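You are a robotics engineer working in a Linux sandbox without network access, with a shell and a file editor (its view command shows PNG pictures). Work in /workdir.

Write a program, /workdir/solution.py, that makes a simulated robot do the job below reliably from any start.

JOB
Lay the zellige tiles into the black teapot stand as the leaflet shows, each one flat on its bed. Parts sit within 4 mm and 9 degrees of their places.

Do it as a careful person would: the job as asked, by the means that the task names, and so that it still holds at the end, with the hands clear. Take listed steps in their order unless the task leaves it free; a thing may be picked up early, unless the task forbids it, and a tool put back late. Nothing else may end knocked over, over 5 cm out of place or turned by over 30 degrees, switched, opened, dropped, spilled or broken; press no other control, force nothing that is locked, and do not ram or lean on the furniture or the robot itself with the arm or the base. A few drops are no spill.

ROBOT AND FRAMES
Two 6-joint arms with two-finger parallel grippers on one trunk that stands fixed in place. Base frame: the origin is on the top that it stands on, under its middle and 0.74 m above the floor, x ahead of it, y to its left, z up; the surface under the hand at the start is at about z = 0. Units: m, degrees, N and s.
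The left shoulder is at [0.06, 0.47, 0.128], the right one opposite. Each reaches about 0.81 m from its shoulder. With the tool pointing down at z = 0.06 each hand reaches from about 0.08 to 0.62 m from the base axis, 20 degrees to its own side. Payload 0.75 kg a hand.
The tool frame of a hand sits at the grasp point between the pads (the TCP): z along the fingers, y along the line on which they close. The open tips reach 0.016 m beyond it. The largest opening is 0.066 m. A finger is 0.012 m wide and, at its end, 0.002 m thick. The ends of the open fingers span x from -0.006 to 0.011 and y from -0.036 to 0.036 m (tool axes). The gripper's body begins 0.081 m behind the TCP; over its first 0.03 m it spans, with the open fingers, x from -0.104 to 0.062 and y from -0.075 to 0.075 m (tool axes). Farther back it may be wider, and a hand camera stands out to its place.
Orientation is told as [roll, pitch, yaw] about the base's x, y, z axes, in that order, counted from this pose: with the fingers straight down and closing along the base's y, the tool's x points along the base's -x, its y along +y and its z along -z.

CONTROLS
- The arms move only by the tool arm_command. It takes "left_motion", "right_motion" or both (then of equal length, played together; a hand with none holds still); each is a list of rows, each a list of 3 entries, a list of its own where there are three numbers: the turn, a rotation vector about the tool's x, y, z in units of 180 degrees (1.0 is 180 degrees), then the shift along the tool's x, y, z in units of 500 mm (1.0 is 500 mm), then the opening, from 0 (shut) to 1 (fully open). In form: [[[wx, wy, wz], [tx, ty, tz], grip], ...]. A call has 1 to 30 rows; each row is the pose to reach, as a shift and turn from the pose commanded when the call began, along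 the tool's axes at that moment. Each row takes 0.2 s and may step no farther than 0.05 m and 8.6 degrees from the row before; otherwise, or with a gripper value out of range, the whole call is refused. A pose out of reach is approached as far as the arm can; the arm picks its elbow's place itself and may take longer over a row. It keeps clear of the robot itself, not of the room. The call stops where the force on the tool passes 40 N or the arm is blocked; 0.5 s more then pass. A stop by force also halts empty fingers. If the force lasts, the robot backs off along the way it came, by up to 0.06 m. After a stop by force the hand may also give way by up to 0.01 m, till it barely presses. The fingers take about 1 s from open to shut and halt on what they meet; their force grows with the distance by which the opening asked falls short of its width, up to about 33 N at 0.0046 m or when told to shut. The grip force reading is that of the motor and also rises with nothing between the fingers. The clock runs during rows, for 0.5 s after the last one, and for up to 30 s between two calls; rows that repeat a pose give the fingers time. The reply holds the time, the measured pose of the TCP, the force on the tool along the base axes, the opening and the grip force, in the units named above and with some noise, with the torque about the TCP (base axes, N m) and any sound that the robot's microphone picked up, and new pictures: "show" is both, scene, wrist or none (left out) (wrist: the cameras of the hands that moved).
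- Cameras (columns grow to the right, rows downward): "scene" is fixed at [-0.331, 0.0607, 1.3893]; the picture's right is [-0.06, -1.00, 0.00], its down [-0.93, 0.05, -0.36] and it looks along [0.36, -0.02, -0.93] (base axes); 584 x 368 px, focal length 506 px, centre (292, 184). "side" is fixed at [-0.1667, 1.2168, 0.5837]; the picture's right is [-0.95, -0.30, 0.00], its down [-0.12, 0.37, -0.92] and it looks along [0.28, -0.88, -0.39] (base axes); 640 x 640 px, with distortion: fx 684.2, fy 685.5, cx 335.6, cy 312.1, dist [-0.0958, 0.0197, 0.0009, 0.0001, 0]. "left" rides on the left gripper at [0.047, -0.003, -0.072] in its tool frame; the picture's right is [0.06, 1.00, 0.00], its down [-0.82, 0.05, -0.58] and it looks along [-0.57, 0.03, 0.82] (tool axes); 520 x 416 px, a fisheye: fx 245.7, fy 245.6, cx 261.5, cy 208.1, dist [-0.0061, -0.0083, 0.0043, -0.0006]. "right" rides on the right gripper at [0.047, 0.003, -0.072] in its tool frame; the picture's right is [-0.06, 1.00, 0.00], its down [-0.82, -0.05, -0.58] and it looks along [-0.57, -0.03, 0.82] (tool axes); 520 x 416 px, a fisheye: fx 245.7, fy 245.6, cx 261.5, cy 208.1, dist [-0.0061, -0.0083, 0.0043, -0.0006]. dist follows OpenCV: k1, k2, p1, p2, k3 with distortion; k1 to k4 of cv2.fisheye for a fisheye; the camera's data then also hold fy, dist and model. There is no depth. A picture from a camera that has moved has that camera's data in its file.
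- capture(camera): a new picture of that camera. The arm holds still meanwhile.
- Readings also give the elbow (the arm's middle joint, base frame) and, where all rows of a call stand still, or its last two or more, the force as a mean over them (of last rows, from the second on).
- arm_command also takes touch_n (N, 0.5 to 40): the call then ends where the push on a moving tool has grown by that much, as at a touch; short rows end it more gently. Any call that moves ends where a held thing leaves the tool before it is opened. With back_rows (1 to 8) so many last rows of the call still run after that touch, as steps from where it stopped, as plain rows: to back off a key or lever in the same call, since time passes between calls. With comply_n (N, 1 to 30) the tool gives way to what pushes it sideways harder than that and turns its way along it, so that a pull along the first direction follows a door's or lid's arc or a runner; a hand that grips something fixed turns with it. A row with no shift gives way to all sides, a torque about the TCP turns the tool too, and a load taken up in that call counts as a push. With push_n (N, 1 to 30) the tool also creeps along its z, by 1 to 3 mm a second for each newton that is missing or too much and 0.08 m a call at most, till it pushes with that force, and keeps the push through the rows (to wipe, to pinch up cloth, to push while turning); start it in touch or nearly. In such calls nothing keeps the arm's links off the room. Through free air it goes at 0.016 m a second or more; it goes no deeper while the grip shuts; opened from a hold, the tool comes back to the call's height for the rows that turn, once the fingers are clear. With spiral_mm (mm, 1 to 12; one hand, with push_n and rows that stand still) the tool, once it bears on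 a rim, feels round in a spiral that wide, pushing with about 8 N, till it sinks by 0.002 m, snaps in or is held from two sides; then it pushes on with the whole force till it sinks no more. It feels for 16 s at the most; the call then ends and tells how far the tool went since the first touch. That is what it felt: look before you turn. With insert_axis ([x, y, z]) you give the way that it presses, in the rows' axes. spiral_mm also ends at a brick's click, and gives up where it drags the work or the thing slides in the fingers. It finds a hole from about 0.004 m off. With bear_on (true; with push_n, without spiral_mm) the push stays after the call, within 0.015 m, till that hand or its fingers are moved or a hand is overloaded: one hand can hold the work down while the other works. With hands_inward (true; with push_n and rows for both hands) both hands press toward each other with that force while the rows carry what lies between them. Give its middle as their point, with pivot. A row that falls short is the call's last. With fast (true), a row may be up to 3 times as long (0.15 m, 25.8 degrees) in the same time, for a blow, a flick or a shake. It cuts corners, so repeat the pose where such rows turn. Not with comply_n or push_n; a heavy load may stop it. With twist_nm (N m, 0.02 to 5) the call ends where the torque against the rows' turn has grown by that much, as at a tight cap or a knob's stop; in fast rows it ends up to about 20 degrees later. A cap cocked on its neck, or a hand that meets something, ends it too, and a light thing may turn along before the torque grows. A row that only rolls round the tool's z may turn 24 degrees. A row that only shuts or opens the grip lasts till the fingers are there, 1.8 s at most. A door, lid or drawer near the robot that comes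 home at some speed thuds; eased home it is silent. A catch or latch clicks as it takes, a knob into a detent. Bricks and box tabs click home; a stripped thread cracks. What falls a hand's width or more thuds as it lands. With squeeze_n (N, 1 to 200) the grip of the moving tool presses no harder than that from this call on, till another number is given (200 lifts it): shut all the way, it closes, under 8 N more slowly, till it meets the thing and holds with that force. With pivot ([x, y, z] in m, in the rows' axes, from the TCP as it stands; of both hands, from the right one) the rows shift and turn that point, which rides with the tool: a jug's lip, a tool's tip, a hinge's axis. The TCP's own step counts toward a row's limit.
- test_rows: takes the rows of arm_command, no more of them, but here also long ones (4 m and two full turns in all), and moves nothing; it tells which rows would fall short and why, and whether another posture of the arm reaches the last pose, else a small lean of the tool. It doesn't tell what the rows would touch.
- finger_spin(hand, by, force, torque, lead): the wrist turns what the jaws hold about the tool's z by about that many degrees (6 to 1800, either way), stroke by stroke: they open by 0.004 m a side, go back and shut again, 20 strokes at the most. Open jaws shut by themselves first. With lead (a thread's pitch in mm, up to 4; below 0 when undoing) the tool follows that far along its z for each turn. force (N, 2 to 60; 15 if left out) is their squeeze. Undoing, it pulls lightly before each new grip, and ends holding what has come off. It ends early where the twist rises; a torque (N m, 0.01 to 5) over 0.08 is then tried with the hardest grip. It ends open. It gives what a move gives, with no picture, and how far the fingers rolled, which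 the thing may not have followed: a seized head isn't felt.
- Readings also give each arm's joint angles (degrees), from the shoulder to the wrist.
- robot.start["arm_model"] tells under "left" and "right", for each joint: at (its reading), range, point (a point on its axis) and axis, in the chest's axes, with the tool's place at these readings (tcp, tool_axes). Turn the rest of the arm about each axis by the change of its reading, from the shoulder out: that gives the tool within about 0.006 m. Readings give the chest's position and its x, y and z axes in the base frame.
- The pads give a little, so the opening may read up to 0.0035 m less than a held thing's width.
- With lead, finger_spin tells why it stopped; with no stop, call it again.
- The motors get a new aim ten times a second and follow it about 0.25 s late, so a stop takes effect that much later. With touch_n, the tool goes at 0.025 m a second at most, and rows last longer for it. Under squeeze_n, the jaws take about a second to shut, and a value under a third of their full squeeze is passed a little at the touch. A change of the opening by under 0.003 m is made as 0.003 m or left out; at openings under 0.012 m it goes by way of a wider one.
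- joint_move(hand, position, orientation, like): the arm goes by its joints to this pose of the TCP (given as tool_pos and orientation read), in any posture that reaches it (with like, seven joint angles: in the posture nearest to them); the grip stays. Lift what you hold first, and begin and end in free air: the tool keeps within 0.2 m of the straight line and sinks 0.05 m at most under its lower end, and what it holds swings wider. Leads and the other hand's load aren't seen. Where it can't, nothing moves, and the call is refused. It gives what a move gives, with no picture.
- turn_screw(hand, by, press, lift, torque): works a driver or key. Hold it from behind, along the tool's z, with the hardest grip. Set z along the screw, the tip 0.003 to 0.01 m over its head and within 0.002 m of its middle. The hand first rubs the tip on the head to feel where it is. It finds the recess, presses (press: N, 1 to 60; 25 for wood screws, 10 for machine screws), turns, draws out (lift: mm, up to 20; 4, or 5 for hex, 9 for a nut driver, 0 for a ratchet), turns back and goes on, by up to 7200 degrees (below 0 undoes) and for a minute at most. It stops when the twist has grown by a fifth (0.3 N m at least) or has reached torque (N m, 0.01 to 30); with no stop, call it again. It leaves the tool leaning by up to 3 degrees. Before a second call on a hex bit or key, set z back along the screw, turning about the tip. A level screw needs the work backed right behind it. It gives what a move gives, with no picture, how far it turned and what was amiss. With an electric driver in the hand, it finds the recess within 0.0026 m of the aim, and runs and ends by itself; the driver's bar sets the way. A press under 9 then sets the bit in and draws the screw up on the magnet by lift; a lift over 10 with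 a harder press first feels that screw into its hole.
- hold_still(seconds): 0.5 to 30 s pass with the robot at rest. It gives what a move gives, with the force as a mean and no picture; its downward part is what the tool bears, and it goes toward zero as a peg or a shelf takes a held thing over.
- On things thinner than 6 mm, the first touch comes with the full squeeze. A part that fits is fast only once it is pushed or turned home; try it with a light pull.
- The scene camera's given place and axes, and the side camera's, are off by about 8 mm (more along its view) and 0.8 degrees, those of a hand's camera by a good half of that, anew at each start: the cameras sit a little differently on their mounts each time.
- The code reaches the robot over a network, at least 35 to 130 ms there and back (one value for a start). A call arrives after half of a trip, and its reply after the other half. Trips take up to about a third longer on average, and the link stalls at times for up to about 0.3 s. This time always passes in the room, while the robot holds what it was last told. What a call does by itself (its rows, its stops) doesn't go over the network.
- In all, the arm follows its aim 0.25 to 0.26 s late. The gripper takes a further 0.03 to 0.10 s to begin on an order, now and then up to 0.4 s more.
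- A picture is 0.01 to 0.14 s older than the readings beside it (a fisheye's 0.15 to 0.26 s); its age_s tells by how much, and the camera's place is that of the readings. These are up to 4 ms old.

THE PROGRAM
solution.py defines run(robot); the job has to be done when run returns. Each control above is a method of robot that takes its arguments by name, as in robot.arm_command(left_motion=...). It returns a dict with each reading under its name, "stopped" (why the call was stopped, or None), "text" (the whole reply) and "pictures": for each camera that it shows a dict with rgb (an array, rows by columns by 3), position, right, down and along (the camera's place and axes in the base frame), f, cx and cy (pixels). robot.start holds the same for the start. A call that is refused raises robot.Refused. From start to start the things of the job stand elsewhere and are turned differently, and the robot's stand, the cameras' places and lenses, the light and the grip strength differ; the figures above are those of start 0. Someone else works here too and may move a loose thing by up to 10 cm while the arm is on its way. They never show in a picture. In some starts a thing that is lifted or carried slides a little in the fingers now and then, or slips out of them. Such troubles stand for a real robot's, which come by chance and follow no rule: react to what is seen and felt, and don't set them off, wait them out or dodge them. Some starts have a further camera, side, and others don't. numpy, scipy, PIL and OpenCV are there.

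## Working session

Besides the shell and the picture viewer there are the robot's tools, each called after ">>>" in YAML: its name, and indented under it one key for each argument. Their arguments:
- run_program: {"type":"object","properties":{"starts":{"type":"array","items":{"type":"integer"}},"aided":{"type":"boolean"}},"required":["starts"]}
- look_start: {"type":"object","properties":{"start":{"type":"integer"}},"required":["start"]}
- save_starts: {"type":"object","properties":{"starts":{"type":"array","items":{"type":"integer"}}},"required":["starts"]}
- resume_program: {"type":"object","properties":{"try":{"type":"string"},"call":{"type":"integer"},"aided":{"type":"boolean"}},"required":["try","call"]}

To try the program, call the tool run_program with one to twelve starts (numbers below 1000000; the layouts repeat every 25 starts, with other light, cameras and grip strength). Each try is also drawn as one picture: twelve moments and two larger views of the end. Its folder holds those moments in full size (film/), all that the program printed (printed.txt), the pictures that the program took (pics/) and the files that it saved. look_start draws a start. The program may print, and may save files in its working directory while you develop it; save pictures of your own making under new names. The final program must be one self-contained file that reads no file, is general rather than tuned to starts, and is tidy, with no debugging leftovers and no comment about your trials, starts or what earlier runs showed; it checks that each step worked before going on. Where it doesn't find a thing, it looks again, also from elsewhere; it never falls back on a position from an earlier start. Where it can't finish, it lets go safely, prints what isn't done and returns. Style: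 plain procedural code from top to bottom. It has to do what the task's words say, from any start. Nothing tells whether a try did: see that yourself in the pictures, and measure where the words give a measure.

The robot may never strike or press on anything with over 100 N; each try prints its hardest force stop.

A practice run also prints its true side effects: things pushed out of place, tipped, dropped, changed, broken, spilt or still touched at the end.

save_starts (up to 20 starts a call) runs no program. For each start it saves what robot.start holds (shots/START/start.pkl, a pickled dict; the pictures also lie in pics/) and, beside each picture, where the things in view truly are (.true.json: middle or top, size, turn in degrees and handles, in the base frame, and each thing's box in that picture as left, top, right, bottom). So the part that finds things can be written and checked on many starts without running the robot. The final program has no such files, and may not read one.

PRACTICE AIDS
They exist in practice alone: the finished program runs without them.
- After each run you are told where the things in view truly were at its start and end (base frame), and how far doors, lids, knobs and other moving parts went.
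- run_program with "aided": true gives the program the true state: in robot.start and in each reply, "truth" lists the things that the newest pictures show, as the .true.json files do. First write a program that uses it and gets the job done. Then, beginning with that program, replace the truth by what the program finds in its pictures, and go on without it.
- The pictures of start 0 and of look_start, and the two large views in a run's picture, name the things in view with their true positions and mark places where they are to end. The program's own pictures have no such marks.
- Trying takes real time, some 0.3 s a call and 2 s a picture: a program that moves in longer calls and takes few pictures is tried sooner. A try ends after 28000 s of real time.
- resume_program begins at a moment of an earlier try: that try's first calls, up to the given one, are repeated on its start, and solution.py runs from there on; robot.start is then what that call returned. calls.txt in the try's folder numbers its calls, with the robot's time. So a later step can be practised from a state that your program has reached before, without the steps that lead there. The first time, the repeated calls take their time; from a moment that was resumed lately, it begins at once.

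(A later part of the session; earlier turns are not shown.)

```bash
cd /workdir; ls; ls dev runs; cat dev/p0_head.py dev/p1_shapes.py
```

```text
dev
pics
runs
shots
solution.py
start0
dev:
an1.py
an2.py
an3.py
cal1.pkl
cal1.py
cal2.py
dl.py
e1.py
e2.py
e3.py
exp_base.py
fing.pkl
fing.py
fing2.py
fit1.py
fit2.py
kin.py
lib.py
m.py
m_scene0.png
m_scene1.png
mont.py
p0_head.py
p1_shapes.py
p2_vision.py
rect.py
v.png
v2.png

runs:
002_start1
003_start0
004_start0
005_start0
005_start2
006_start3
007_start3
"""Lays the zellige tiles into the teapot stand in the leaflet's order: star, blue, green, white."""
import itertools
from types import SimpleNamespace

import cv2
import numpy as np
from scipy.ndimage import map_coordinates
from scipy.optimize import least_squares
from scipy.spatial.transform import Rotation

DEG = np.pi / 180
MM = 0.001
EIGHTH = 45 * DEG


# ---------------------------------------------------------------- poses

def frame(position=(0, 0, 0), turn=(0, 0, 0)):
    T = np.eye(4)
    T[:3, :3] = Rotation.from_rotvec(turn).as_matrix()
    T[:3, 3] = position
    return T


def flat(x, y, z, yaw):
    return frame((x, y, z), (0, 0, yaw))


def inv(T):
    return np.linalg.inv(T)


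def apply(T, points):
    return np.asarray(points, float) @ T[:3, :3].T + T[:3, 3]


def turn_of(T):
    return Rotation.from_matrix(T[:3, :3]).as_rotvec()


def twist_of(T):
    return np.r_[T[:3, 3], turn_of(T)]


def yaw_of(T):
    return np.arctan2(T[1, 0], T[0, 0])


def tilt_of(T):
    return np.arccos(np.clip(T[2, 2], -1, 1))


def wrap(angle, period=2 * np.pi):
    return (angle + period / 2) % period - period / 2


def polar(radius, angle):
    return np.stack([radius * np.cos(angle), radius * np.sin(angle)], -1)


def at_height(points, z):
    points = np.asarray(points, float)
    return np.concatenate([points, np.full(points.shape[:-1] + (1,), z)], -1)


def shifted(T, x=0.0, y=0.0, z=0.0):
    return frame((x, y, z)) @ T


def gap(A, B):
    """Horizontal distance between two poses."""
    return np.hypot(*(A[:2, 3] - B[:2, 3]))


# ---------------------------------------------------------------- the stand, the tiles and the fingers

STAND_RADIUS, RIM_Z, BED_Z = 104 * MM, 26 * MM, 18 * MM
THICK, GLAZE = 16 * MM, 8 * MM
TOP_Z = BED_Z + THICK


def star_outline(tip):
    return polar(np.tile([tip, tip * 0.76537], 8), np.arange(16) * EIGHTH / 2)


def petal_outline(length, width):
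    a, b = length / 2, width / 2
    return np.array([(a, 0), (a - b, b), (0.41421 * b - a, b), (-a, 0), (0.41421 * b - a, -b), (a - b, -b)])


def diamond_outline(length):
    return np.array([(1, 0), (0, 0.41421), (-1, 0), (0, -0.41421)]) * length / 2


RECESS = polar(np.tile([89.2, 61.8, 72.6, 61.8], 8) * MM, np.arange(32) * EIGHTH / 4)
OUTLINE = {"star": star_outline(30 * MM), "blue": petal_outline(45 * MM, 22 * MM),
           "green": petal_outline(45 * MM, 22 * MM), "white": diamond_outline(51 * MM)}
SYMMETRY = {"star": EIGHTH, "blue": 2 * np.pi, "green": 2 * np.pi, "white": np.pi}
# Mixes of red, green and blue in which a thing stands out from whatever may lie beside it.
CONTRAST = {"star": (0.3, 0.7, -1.0), "blue": (-0.7, -0.3, 1.0), "green": (-0.8, 1.0, -0.2), "white": (0.0, 0.4, 0.6),
            "bed": (0.35, 0.35, 0.3), "rim": (-0.8, -0.2, 0.0)}

# Corners of the finger on the tool's +y side, with y counted from half the opening.
TIP_X, TIP_Z = 3 * MM, 15.7 * MM
TIP_FRONT, TIP_REAR = np.array([7.85, 0, 15.7]) * MM, np.array([-1.85, 0, 15.7]) * MM
TIP_OUTER, BACK_OUTER = np.array([7.85, 2.06, 15.7]) * MM, np.array([14.0, 14.93, -14.6]) * MM
ROOT_REAR, KNUCKLE = np.array([-23.7, 6.03, -44.6]) * MM, np.array([24.0, 0.0, -36.0]) * MM
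```

```bash
cd /workdir; cat dev/p2_vision.py
```

```text
# ---------------------------------------------------------------- cameras and outline fitting

def given_pose(picture):
    u, _, v = np.linalg.svd(np.array([picture["right"], picture["down"], picture["along"]], float).T)
    T = frame(picture["position"])
    T[:3, :3] = u @ v
    return T


def make_view(picture, pose):
    """A picture with its lens, the best known pose of its camera, and the pixels that show the table."""
    rgb = cv2.GaussianBlur(np.asarray(picture["rgb"], np.float32), (0, 0), 0.6)
    view = SimpleNamespace(rgb=rgb, pose=pose, fisheye=picture.get("model") == "fisheye", dist=picture.get("dist"),
                           focal=np.array([picture["f"], picture.get("fy", picture["f"])]),
                           centre=np.array([picture["cx"], picture["cy"]]), clear=np.zeros(rgb.shape[:2], np.uint8))
    view.clear[2:-2, 2:-2] = 1
    if view.fisheye:
        rows, cols = np.indices(view.clear.shape)
        view.clear[np.hypot(cols - view.centre[0], rows - view.centre[1]) > 1.05 * view.focal[0]] = 0
    return view


def project(view, points):
    c = (np.asarray(points, float) - view.pose[:3, 3]) @ view.pose[:3, :3]
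    r = np.hypot(c[..., 0], c[..., 1]) + 1e-12
    if view.fisheye:
        angle = np.arctan2(r, c[..., 2])
        scale = angle * np.polyval(np.r_[view.dist[::-1], 1], angle ** 2) / r
    else:
        scale = 1 / np.maximum(c[..., 2], 1e-6)
    return view.centre + view.focal * c[..., :2] * scale[..., None]


def is_clear(view, pixels):
    at = np.clip(np.round(pixels), 0, np.array(view.clear.shape[::-1]) - 1).astype(int)
    return view.clear[at[..., 1], at[..., 0]] > 0


def cover(view, corners, margin):
    """Marks the pixels that a polygon in space takes up as not clear."""
    border = np.concatenate([np.linspace(a, b, 12) for a, b in zip(corners, np.roll(corners, -1, 0))])
    pixels = np.round(project(view, border)).astype(np.int32)
    cv2.fillPoly(view.clear, [pixels], 0)
    cv2.polylines(view.clear, [pixels], True, 0, 2 * margin + 1)


def cover_fingers(view, tool, opening):
    far = np.array([0, 0.2, 0])
    for corners in ([TIP_FRONT, TIP_OUTER, 1.6 * BACK_OUTER - 0.6 * TIP_OUTER, ROOT_REAR, TIP_REAR],
                    [KNUCKLE, KNUCKLE + far, ROOT_REAR + far, ROOT_REAR],
                    [ROOT_REAR, ROOT_REAR + far, (-0.1, 0.2, -0.1), (-0.03, 0.003, -0.1)]):
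        for side in (1, -1):
            cover(view, apply(tool, (np.array(corners) + (0, opening / 2, 0)) * (1, side, 1)), 2)


def covered_by_tile(view, kind, pose):
    """A copy of the view without the pixels of a tile."""
    view = SimpleNamespace(**{**vars(view), "clear": view.clear.copy()})
    top, bottom = (apply(pose, at_height(OUTLINE[kind], z)) for z in (0, -THICK))
    cover(view, top, 3)
    for i in range(len(top)):
        cover(view, np.array([top[i - 1], top[i], bottom[i], bottom[i - 1]]), 3)
    return view


def along_outline(outline, step, margin):
    """Points on the sides of a counter-clockwise outline, with the outward normals."""
    points, normals = [], []
    for a, b in zip(outline, np.roll(outline, -1, 0)):
        length = np.linalg.norm(b - a)
        way = (b - a) / length
        s = np.linspace(margin, length - margin, max(2, round((length - 2 * margin) / step) + 1))
        points.append(a + s[:, None] * way)
        normals.append(np.tile([way[1], -way[0], 0.0], (len(s), 1)))
    return np.concatenate(points), np.concatenate(normals)


def edge_set(points, normals, mix, weight=1.0):
    """One row for each edge point: place, direction of the edge, way out of the thing, colour mix, weight."""
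    n = len(points)
    return np.c_[points, np.cross((0, 0, 1), normals), normals, np.tile(mix, (n, 1)), np.full(n, weight)]


def moved_edges(T, edges):
    return np.c_[apply(T, edges[:, :3]), edges[:, 3:6] @ T[:3, :3].T, edges[:, 6:9] @ T[:3, :3].T, edges[:, 9:]]


def find_edges(view, edges, reach):
    """Seeks each edge across its line in the picture; gives the pixel, the normal there and a weight."""
    pixels = project(view, edges[:, :3])
    way = project(view, edges[:, :3] + 1e-4 * edges[:, 3:6]) - pixels
    way /= np.linalg.norm(way, axis=1, keepdims=True)
    normal = np.c_[way[:, 1], -way[:, 0]]
    normal *= np.sign(np.sum((project(view, edges[:, :3] + 1e-4 * edges[:, 6:9]) - pixels) * normal, 1))[:, None]
    steps = np.arange(-np.ceil(2 * reach) - 3, np.ceil(2 * reach) + 4) / 2
    spots = pixels[:, None, None] + normal[:, None, None] * steps[:, None] + way[:, None, None] * np.array([-1, 0, 1])[:, None, None]
    profile = sum(edges[:, 9 + c, None] * map_coordinates(view.rgb[..., c], (spots[..., 1], spots[..., 0]), order=1).mean(1)
                  for c in range(3))
    fall, steps = profile[:, :-4] - profile[:, 4:], steps[2:-2]
    best = 1 + np.argmax(fall[:, 1:-1] * (1 - 0.4 * (steps[1:-1] / reach) ** 2), 1)
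    rows = np.arange(len(best))
    for _ in range(2):
        best = np.clip(best + np.argmax([fall[rows, best + k] for k in (-1, 0, 1)], 0) - 1, 1, len(steps) - 2)
    a, b, c = (fall[rows, best + k] for k in (-1, 0, 1))
    offset = steps[best] + 0.25 * np.clip((a - c) / np.minimum(a - 2 * b + c, -1e-9), -1, 1)
    found = pixels + normal * offset[:, None]
    usable = is_clear(view, pixels)
    strength = np.clip((b - 4) / 10, 0, 1) * (b >= a) * (b >= c) * is_clear(view, found)
    return found, normal, strength * usable, usable


def fit_pose(view, edges_at, pose, spread, reaches, prior=None):
    """Moves a rigid thing until its edges lie on those in the picture.

    edges_at(eye) gives the edges to be seen from a point, both in the thing's frame; spread is how far the pose may be
    off the prior along and about its own axes. Also tells which share of the edge points in view match, and how many.
    """
    prior = pose if prior is None else prior
    share = count = 0
    for reach in reaches:
        edges = edges_at(apply(inv(pose), view.pose[:3, 3]))
        if len(edges) < 6:
            return pose, 0, 0
        found, normal, strength, usable = find_edges(view, moved_edges(pose, edges), reach)
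        points = edges[:, :3]
        for scale in np.geomspace(max(reach / 2, 0.5), max(reach / 6, 0.3), 4):
            pixels = project(view, apply(pose, points))
            miss = np.sum((found - pixels) * normal, 1)
            slope = np.stack([np.sum((project(view, apply(pose, points + 1e-5 * e)) - pixels) * normal, 1) / 1e-5
                              for e in np.eye(3)], 1)
            J = np.c_[slope, np.cross(points, slope)]
            weight = edges[:, 12] * strength / (1 + (miss / scale) ** 2) ** 2 / (2 * scale) ** 2
            pull = 1 / np.square(spread)
            step = np.linalg.solve(J.T @ (J * weight[:, None]) + np.diag(pull),
                                   J.T @ (weight * miss) + pull * twist_of(inv(pose) @ prior))
            pose = pose @ frame(step[:3], step[3:])
        count = np.sum((np.abs(miss) < 0.8) & (strength > 0.2))
        share = count / max(usable.sum(), 1)
    return pose, share, count


def tile_edges(kind, eye, focal=246):
    """The border of a tile's glaze as seen from the eye. A tile's frame sits in the middle of its top."""
    points, normals = along_outline(OUTLINE[kind], 1.2 * MM, 1.5 * MM)
    top, seam = at_height(points, 0), at_height(points, -GLAZE)
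    facing = np.sum((eye - top) * normals, 1)
    band = focal * GLAZE * facing / np.sum((eye - top) ** 2, 1)
    return np.concatenate([edge_set(top[band < 0.4], normals[band < 0.4], CONTRAST[kind]),
                           edge_set(seam[band > 3], normals[band > 3], CONTRAST[kind], 0.5)])


def height_map(laid):
    """Heights over the stand, in its frame, at 0.5 mm a cell."""
    heights = np.zeros((480, 480), np.float32)
    shapes = [(polar(STAND_RADIUS, np.arange(90) * 4 * DEG), RIM_Z), (RECESS, BED_Z)]
    shapes += [(apply(pose, at_height(OUTLINE[kind], 0))[:, :2], pose[2, 3]) for kind, pose in laid]
    for outline, z in shapes:
        cv2.fillPoly(heights, [np.round((outline * 2000 + 240) * 8).astype(np.int32)], float(z), shift=3)
    return heights


def height_at(heights, points):
    cell = np.clip(np.round(points[..., :2] * 2000 + 240), 0, 479).astype(int)
    return heights[cell[..., 1], cell[..., 0]]


def in_sight(heights, points, eye):
    rise = np.arange(1.5, 19, 0.75)[:, None] * MM
    path = points + (eye - points) * (rise / (eye[2] - points[:, 2]))[..., None]
    return np.all(height_at(heights, path) < path[..., 2], 0)


def ring_edges(eye):
    ring = at_height(polar(1.0, np.arange(240) * 1.5 * DEG), 0)
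    ring = ring[ring @ eye < STAND_RADIUS]
    return edge_set(ring * STAND_RADIUS + (0, 0, RIM_Z), ring, CONTRAST["rim"])


def stand_edges(laid, heights, eye):
    """The edges of the stand and of the tiles in it as seen from the eye, in the stand's frame."""
    outer = ring_edges(eye)
    points, normals = along_outline(RECESS, 1.5 * MM, 2 * MM)
    wall_shows = np.sum((eye[:2] - points) * normals[:, :2], 1) < 0
    points = np.c_[points, np.where(wall_shows, BED_Z, RIM_Z)]
    beside = points - 2 * MM * normals
    behind = beside + (beside - eye) * ((beside[:, 2] - BED_Z) / (eye[2] - beside[:, 2]))[:, None]
    bare = (height_at(heights, behind - 3 * MM * normals) < BED_Z + MM) & in_sight(heights, behind, eye)
    sets = [outer[in_sight(heights, outer[:, :3] - 2 * MM * outer[:, 6:9], eye)],
            edge_set(points[bare], normals[bare], CONTRAST["bed"])]
    for kind, pose in laid:
        edges = moved_edges(pose, tile_edges(kind, apply(inv(pose), eye)))
        edges[:, 12] *= 0.3
        sets.append(edges[in_sight(heights, edges[:, :3] + 0.7 * MM * edges[:, 6:9], eye)])
    return np.concatenate(sets)


def finger_edges(opening):
    sets = []
    for a, b, span, count, out in ((TIP_OUTER, BACK_OUTER, (0.03, 0.75), 24, (1, 0.3, 0.5)),
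                                   (TIP_FRONT, TIP_REAR, (0.15, 0.85), 8, (0, -1, 0)),
                                   (TIP_REAR, ROOT_REAR, (0.03, 0.9), 30, (0, -1, 0))):
        points = a + np.linspace(*span, count)[:, None] * (b - a) + (0, opening / 2, 0)
        for side in (1, -1):
            rest = np.r_[(b - a) / np.linalg.norm(b - a) * (1, side, 1), np.multiply(out, (1, side, 1)), CONTRAST["rim"], 1]
            sets.append(np.c_[points * (1, side, 1), np.tile(rest, (count, 1))])
    return np.concatenate(sets)


def find_mount(picture, nominal, opening):
    """Where the hand's camera truly sits, from the outline of the open fingers, and how well that matched."""
    view = make_view(picture, np.eye(4))
    edges = finger_edges(opening)
    shifts = np.array(list(itertools.product(np.arange(-15, 16), np.arange(-10, 11), np.arange(-14, 15, 2)))) * MM
    view.pose = nominal
    red = cv2.GaussianBlur(np.log(view.rgb[..., 0] + 8), (0, 0), 1.2)
    inner, outer = (project(view, (edges[::2, :3] + d * edges[::2, 6:9])[None] + shifts[:, None]) for d in (-0.7 * MM, 0.7 * MM))
    inner, outer = (map_coordinates(red, (p[..., 1], p[..., 0]), order=1) for p in (inner, outer))
    start = frame(shifts[np.argmax(np.clip(outer - inner, -0.8, 0.8).mean(1))])
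    tool, share, _ = fit_pose(view, lambda eye: edges, start, [5 * MM] * 3 + [0.35 * DEG] * 3, (4, 3, 2, 1.5), np.eye(4))
    return inv(tool) @ nominal, share


def top_view(view, centre, half, cell, z):
    """The picture as a map of a level plane: colours, which cells are seen, and the cells' places."""
    x, y = (c + np.arange(-h, h + cell / 2, cell) for c, h in zip(centre, half))
    places = np.stack(np.meshgrid(x, y), -1)
    pixels = project(view, at_height(places, z)).astype(np.float32)
    return cv2.remap(view.rgb, pixels[..., 0], pixels[..., 1], cv2.INTER_LINEAR), is_clear(view, pixels), places


def seek_stand(view, centre, half):
    """The stand's rough place within a window, as a grey ring with wood round it, and how well that matched."""
    cell = 2 * MM
    rgb, seen, places = top_view(view, centre, np.add(half, 0.13), cell, RIM_Z)
    warmth = (rgb[..., 0] - rgb[..., 2]) / (rgb[..., 0] + rgb[..., 2] + 10)
    is_wood = np.clip((warmth / np.percentile(warmth[seen], 75) - 0.68) * 5, -1, 1) * seen
    radius = np.linalg.norm(np.stack(np.meshgrid(*[np.arange(-62, 63) * cell] * 2), -1), axis=-1)
    ring = 1.0 * ((radius > STAND_RADIUS) & (radius < 0.124)) - ((radius < STAND_RADIUS) & (radius > 0.08))
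    score = cv2.filter2D(is_wood.astype(np.float32), -1, ring / np.abs(ring).sum(), borderType=cv2.BORDER_CONSTANT)
    at = np.unravel_index(np.argmax(score), score.shape)
    return frame((*places[at], 0)), score[at]


def lock_on_stand(view, rough, laid):
    """The stand's pose from a rough place, at whichever turn within an eighth matches best."""
    heights = height_map(laid)
    spread = [15 * MM] * 3 + [4 * DEG] * 3
    ring, _, _ = fit_pose(view, ring_edges, rough, spread, (20, 14, 9, 6))
    fits = [fit_pose(view, lambda eye: stand_edges(laid, heights, eye), ring @ flat(0, 0, 0, yaw), spread, (9, 6, 4, 2.5, 1.5))
            for yaw in np.arange(-4, 5) * 5 * DEG]
    return max(fits, key=lambda fit: fit[2])
```

```bash
cd /workdir; cat dev/kin.py dev/exp_base.py dev/dl.py dev/lib.py; cat dev/cal1.py dev/cal2.py; cat dev/e2.py
```

```text
import numpy as np
from scipy.spatial.transform import Rotation as Rot
DOWN=np.diag([-1.,1,-1])
SH={'left':np.array([0.06,0.47,0.128]),'right':np.array([0.06,-0.47,0.128])}
L1,L2,L3=0.306,0.300,0.1997
def pose(p,rpy=(0,0,0)):
    T=np.eye(4); T[:3,:3]=Rot.from_euler('xyz',rpy,degrees=True).as_matrix()@DOWN; T[:3,3]=p; return T
def rpy_of(T): return Rot.from_matrix(T[:3,:3]@DOWN).as_euler('xyz',degrees=True)
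def Rx(a): c,s=np.cos(a),np.sin(a); return np.array([[1,0,0],[0,c,-s],[0,s,c]])
def Ry(a): c,s=np.cos(a),np.sin(a); return np.array([[c,0,s],[0,1,0],[-s,0,c]])
def Rz(a): c,s=np.cos(a),np.sin(a); return np.array([[c,-s,0],[s,c,0],[0,0,1]])
TOOL=np.array([[0,0,1.],[0,1,0],[-1,0,0]])
def fk(h,q):
    """q: azimuth, upper arm's lean from upright, elbow bend, forearm roll, wrist bend, tool roll"""
    A=Rz(q[0])@Ry(q[1]); B=A@Ry(q[2]-np.pi/2); C=B@Rx(q[3])@Ry(q[4])@Rx(q[5])
    T=np.eye(4); T[:3,:3]=C@TOOL; T[:3,3]=SH[h]+L1*A[:,2]+L2*B[:,0]+L3*C[:,0]; return T
def ik(h,T):
    w=T[:3,3]-L3*T[:3,2]-SH[h]; az=np.arctan2(w[1],w[0]); r=np.hypot(w[0],w[1]); d=np.linalg.norm(w)
    el=np.arccos(np.clip((d*d-L1*L1-L2*L2)/(2*L1*L2),-1,1))
    sh=np.arctan2(r,w[2])-np.arctan2(L2*np.sin(el),L1+L2*np.cos(el))
    M=(Rz(az)@Ry(sh+el-np.pi/2)).T@T[:3,:3]@TOOL.T
    return np.array([az,sh,el,np.arctan2(M[1,0],-M[2,0]),np.arccos(np.clip(M[0,0],-1,1)),np.arctan2(M[0,1],M[0,2])])
import pickle, time
LOG=[]
CMD={}
GRIP={'left':1.0,'right':1.0}
def meas(r,h): return pose(r[h+'_tool_pos'],r[h+'_orientation'])
def jm(robot,h,T):
    r=robot.joint_move(hand=h,position=[float(v) for v in T[:3,3]],orientation=[float(v) for v in rpy_of(T)]); CMD[h]=T; LOG.append(('jm',h,T,r)); return r
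def row(h,T,g):
    D=np.linalg.inv(CMD[h])@T
    return [(Rot.from_matrix(D[:3,:3]).as_rotvec()/np.pi).tolist(),(D[:3,3]/0.5).tolist(),float(g)]
def play(robot,h,Ts,g=None,tag='',**kw):
    g=GRIP[h] if g is None else g; GRIP[h]=g
    for i in range(0,len(Ts),30):
        r=robot.arm_command(**{h+'_motion':[row(h,T,g) for T in Ts[i:i+30]]},**kw); CMD[h]=Ts[i:i+30][-1]
    LOG.append((tag,h,CMD[h],r))
    if r['stopped']: print('STOPPED',r['stopped'])
    return r
def line(A,B,step=0.03,ang=7):
    w=Rot.from_matrix(A[:3,:3].T@B[:3,:3]).as_rotvec()
    n=max(1,int(np.ceil(max(np.linalg.norm(B[:3,3]-A[:3,3])/step,np.degrees(np.linalg.norm(w))/ang))))
    out=[]
    for k in range(1,n+1):
        T=np.eye(4); T[:3,:3]=A[:3,:3]@Rot.from_rotvec(w*k/n).as_matrix(); T[:3,3]=A[:3,3]+(B[:3,3]-A[:3,3])*k/n; out.append(T)
    return out
def still(robot,h,s,tag='still'):
    r=robot.hold_still(seconds=s); LOG.append((tag,h,CMD[h],r)); return r
def cap(robot,h,tag='cap'):
    r=robot.capture(camera=h); LOG.append((tag,h,CMD.get(h),r)); return r
def save():
    for l in LOG: l[3].pop('truth',None) if l[0]!='cap' else None
    pickle.dump(LOG,open('log.pkl','wb'))
import pickle, json, time, sys, os
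_d=os.path.dirname(os.path.abspath(__file__))
import glob
for _f in sorted(glob.glob(_d+'/p[0-9]_*.py')): exec(compile(open(_f).read(),_f,'exec'))
np.set_printoptions(precision=2,suppress=True,linewidth=200)
import kin
def draw(view,edges_world,sc=2,im=None,col=(0,0,255),gam=.7):
    if im is None:
        im=cv2.resize(view.rgb[:,:,::-1],None,fx=sc,fy=sc,interpolation=cv2.INTER_CUBIC); im=(255*(np.clip(im,0,255)/255.)**gam).astype(np.uint8)
        m=cv2.resize(view.clear,None,fx=sc,fy=sc,interpolation=cv2.INTER_NEAREST)
        cs,_=cv2.findContours(m,cv2.RETR_LIST,cv2.CHAIN_APPROX_NONE); cv2.drawContours(im,cs,-1,(255,255,0),1)
    if len(edges_world):
        for u in project(view,edges_world[:,:3]):
            cv2.circle(im,tuple(int(round(v)) for v in (u+.5)*sc-.5),1 if sc>2 else 0,col,-1)
    return im
def sheet(ims,cols,name='v.png'):
    H=max(i.shape[0] for i in ims);W=max(i.shape[1] for i in ims)
    ims=[np.pad(i,((0,H-i.shape[0]),(0,W-i.shape[1]),(0,0))) for i in ims]
    while len(ims)%cols: ims.append(np.zeros_like(ims[0]))
    cv2.imwrite(_d+'/'+name,np.vstack([np.hstack(ims[i:i+cols]) for i in range(0,len(ims),cols)]))
import numpy as np, cv2, json, pickle
from scipy.spatial.transform import Rotation as Rot
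from scipy.ndimage import map_coordinates
from scipy.optimize import least_squares
def loadpic(path):
    d=json.load(open(path.replace('.png','.json'))); d['rgb']=cv2.imread(path)[:,:,::-1].copy()
    return d
def campose(p):
    R=np.array([p['right'],p['down'],p['along']],float).T
    U,_,V=np.linalg.svd(R); T=np.eye(4); T[:3,:3]=U@V; T[:3,3]=p['position']; return T
def proj(p,T,X):
    c=(X-T[:3,3])@T[:3,:3]
    r=np.hypot(c[...,0],c[...,1])+1e-12
    if p.get('model')=='fisheye':
        th=np.arctan2(r,c[...,2]); k=p['dist']; t2=th*th
        s=th*(1+t2*(k[0]+t2*(k[1]+t2*(k[2]+t2*k[3]))))/r
    else: s=1/c[...,2]
    return np.stack([p['cx']+p['f']*s*c[...,0],p['cy']+p.get('fy',p['f'])*s*c[...,1]],-1)
def pert(T,d):
    D=T.copy(); D[:3,:3]=Rot.from_rotvec(d[3:6]).as_matrix()@T[:3,:3]; D[:3,3]=T[:3,3]+d[:3]; return D
def pol(r,a): return np.array([r*np.cos(a),r*np.sin(a)])
def recess(r1,r2,r3,a3):
    P=[]
    for k in range(8):
        b=k*np.pi/4
        P+=[pol(r1,b),pol(r3,b+a3),pol(r2,b+np.pi/8),pol(r3,b+np.pi/4-a3)]
    return np.array(P)
def rays(p,T,uv):
    uv=np.asarray(uv,float)
    x=(uv[...,0]-p['cx'])/p['f']; y=(uv[...,1]-p['cy'])/p.get('fy',p['f'])
    if p.get('model')=='fisheye':
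        rd=np.hypot(x,y)+1e-12; th=rd.copy(); k=p['dist']
        for _ in range(6):
            t2=th*th; th=rd/(1+t2*(k[0]+t2*(k[1]+t2*(k[2]+t2*k[3]))))
        d=np.stack([np.sin(th)*x/rd,np.sin(th)*y/rd,np.cos(th)],-1)
    else: d=np.stack([x,y,np.ones_like(x)],-1)
    return d@T[:3,:3].T
def onplane(p,T,uv,z):
    d=rays(p,T,uv); return T[:3,3]+d*((z-T[2,3])/d[...,2])[...,None]
def polysamp(P,step,margin=0.0015):
    """edge index, fraction"""
    I=[];F=[]
    for i in range(len(P)):
        L=np.linalg.norm(P[(i+1)%len(P)]-P[i]); n=max(2,int((L-2*margin)/step)+1)
        for f in np.linspace(margin/L,1-margin/L,n): I.append(i);F.append(f)
    return np.array(I),np.array(F)
def polypts(P,I,F):
    A=P[I];B=P[(I+1)%len(P)]; t=(B-A)/np.linalg.norm(B-A,axis=1)[:,None]
    return A+(B-A)*F[:,None],np.c_[t[:,1],-t[:,0]]
def search(img,uv,n,rng,sign=None):
    s=np.arange(-rng-1,rng+1.01,0.25); t=np.c_[-n[:,1],n[:,0]]
    prof=0
    for o in (-1,0,1):
        q=uv[:,None]+n[:,None]*s[None,:,None]+t[:,None]*o
        prof=prof+map_coordinates(img,[q[...,1],q[...,0]],order=1,mode='nearest')/3
    g=prof[:,8:]-prof[:,:-8]; s=s[4:-4]
    g=np.abs(g) if sign is None else g*np.asarray(sign).reshape(-1,1)
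    j=g[:,1:-1].argmax(1)+1; r=np.arange(len(j)); a,b,c=g[r,j-1],g[r,j],g[r,j+1]
    ok=(b>=a)&(b>=c)
    d=s[j]+0.25*0.5*(a-c)/np.minimum(a-2*b+c,-1e-9)
    return d,np.where(ok,b,0)
from dl import *
out={}; ims=[]
for s in (0,2):
    L=pickle.load(open(f'../runs/005_start{s}/log.pkl','rb')); tr=L[-1][3]['t']
    S=flat(*tr[0]['centre'][:2],0,wrap(tr[0]['yaw']*DEG,EIGHTH))
    for hh in ('right','left'):
        rs=[(tag,T,r) for tag,h,T,r in L if h==hh and r.get('pictures') and tag in('finger','stand','tile')]
        rd=lambda r:kin.pose(r[hh+'_tool_pos'],r[hh+'_orientation'])
        Ms=[inv(rd(r))@given_pose(r['pictures'][hh]) for _,_,r in rs]
        M0=Ms[0]@frame(*np.split(np.mean([twist_of(inv(Ms[0])@M) for M in Ms],0),2))
        print('nominal',twist_of(M0)[:3]*1000,twist_of(M0)[3:]/DEG,np.std([twist_of(inv(M0)@M) for M in Ms],0)*np.r_[[1000]*3,[1/DEG]*3])
        t=time.time(); M,sh=find_mount(rs[0][2]['pictures'][hh],M0,0.066); print('mount',(M[:3,3]-M0[:3,3])*1000,turn_of(M@inv(M0))/DEG,sh,time.time()-t)
        H=height_map([]); rec=[]
        for k,(tag,T,r) in enumerate(rs):
            if tag!='stand':
                rec.append((tag,T,r,None)); continue
            p=r['pictures'][hh]; tool=rd(r); v=make_view(p,tool@M); cover_fingers(v,tool,0.066)
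            t=time.time(); P,sc=seek_stand(v,S[:2,3],(0.04,0.04)); t1=time.time()-t
            P,share,n=lock_on_stand(v,P,[])
            if share<0.7: print(k,round(sc,2),round(share,2),n,twist_of(inv(S)@P)[:3]*1000,twist_of(inv(S)@P)[3:]/DEG,round(t1,2),round(time.time()-t-t1,2))
            rec.append((tag,T,r,S@inv(P)@v.pose if share>0.55 else None))
            if k%8==0: ims.append(draw(v,moved_edges(P,stand_edges([],H,apply(inv(P),v.pose[:3,3]))),1))
        out[s,hh]=(M0,M,rec,tr)
pickle.dump(out,open('cal1.pkl','wb')); sheet(ims,4)
from dl import *
D=pickle.load(open('cal1.pkl','rb'))
for (s,h),(M0,M,rec,tr) in D.items():
    print(s,h)
    for tag,T,r,C in rec:
        if C is None: continue
        qr=kin.ik(h,kin.pose(r[h+'_tool_pos'],r[h+'_orientation'])); qt=kin.ik(h,C@inv(M)); qc=kin.ik(h,T)
        print(np.round(qr/DEG),'true-read',wrap(qt-qr)/DEG,'read-cmd',(qr-qc)/DEG)
def jline(h,qa,qb):
    n=max(1,int(np.ceil(np.abs(qb-qa).max()/np.radians(3.5))))
    return [fk(h,qa+(qb-qa)*k/n) for k in range(1,n+1)]
def go(robot,h,T,tag,g=None):
    qa,qb=ik(h,CMD[h]),ik(h,T)
    n=max(1,int(np.ceil(max(np.abs(qb-qa)[:5].max()/np.radians(3.),abs(qb-qa)[5]/np.radians(5.5)))))
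    Ts=[fk(h,qa+(qb-qa)*k/n) for k in range(1,n+1)]
    for U,k in zip(Ts,range(1,n+1)): U[:3,3]=CMD[h][:3,3]+(T[:3,3]-CMD[h][:3,3])*k/n
    play(robot,h,Ts+[T,T],g=g,tag='move')
    return play(robot,h,[T],tag=tag,show='wrist')
def reach(h,T,m=0.595):
    return np.linalg.norm(T[:3,3]-L3*T[:3,2]-SH[h])<m and abs(ik(h,T)[5])<np.radians(168)
def run(robot):
    t0=time.time()
    rng=np.random.default_rng(0)
    tr=robot.start['truth']; st=np.array([t for t in tr if t['name']=='teapot stand'][0]['centre'])
    park={'left':[0.33,0.40,0.22],'right':[0.33,-0.40,0.22]}
    for h in park: jm(robot,h,pose(park[h]))
    cap(robot,'scene')
    for h in ('right','left'):
        for g in (1.0,0.75,0.5,0.3,0.0,0.3,1.0):
            play(robot,h,[CMD[h]]*6,g=g,tag='finger',show='wrist')
        az=np.degrees(ik(h,pose(st))[0]); n=0
        for y in np.r_[np.linspace(-160,160,14),rng.uniform(-100,100,8)]:
            for _ in range(100):
                yaw=az+y; b=rng.uniform(-0.01,0.05)
                P=[st[0]+b*np.cos(np.radians(yaw))+rng.uniform(-.03,.03),st[1]+b*np.sin(np.radians(yaw))+rng.uniform(-.03,.03),rng.uniform(0.085,0.14)]
                T=pose(P,[0,0,yaw]); T[:3,:3]=T[:3,:3]@Rot.from_rotvec(np.radians([rng.uniform(-6,6),rng.uniform(-12,6),0])).as_matrix()
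                if reach(h,T): break
            else: continue
            go(robot,h,T,'stand')
        print(time.time()-t0)
        for t in tr[1:]:
            c=t['centre']
            if c[1]*SH[h][1]<0 or c[0]<0.1 or c[0]>0.44: continue
            for y in (-50,50):
                az=np.degrees(ik(h,pose(c))[0])
                T=pose([c[0],c[1],0.075],[0,0,az+y])
                if reach(h,T) and np.linalg.norm(np.array(c[:2])-SH[h][:2])>0.2:
                    play(robot,h,line(CMD[h],pose(list(CMD[h][:2,3])+[0.10],rpy_of(CMD[h]))))
                    go(robot,h,T,'tile')
        play(robot,h,line(CMD[h],pose(list(CMD[h][:2,3])+[0.13],rpy_of(CMD[h]))))
        jm(robot,h,pose(park[h]))
    print(time.time()-t0)
    LOG.append(('truth',None,None,{'t':tr}))
    save()
```

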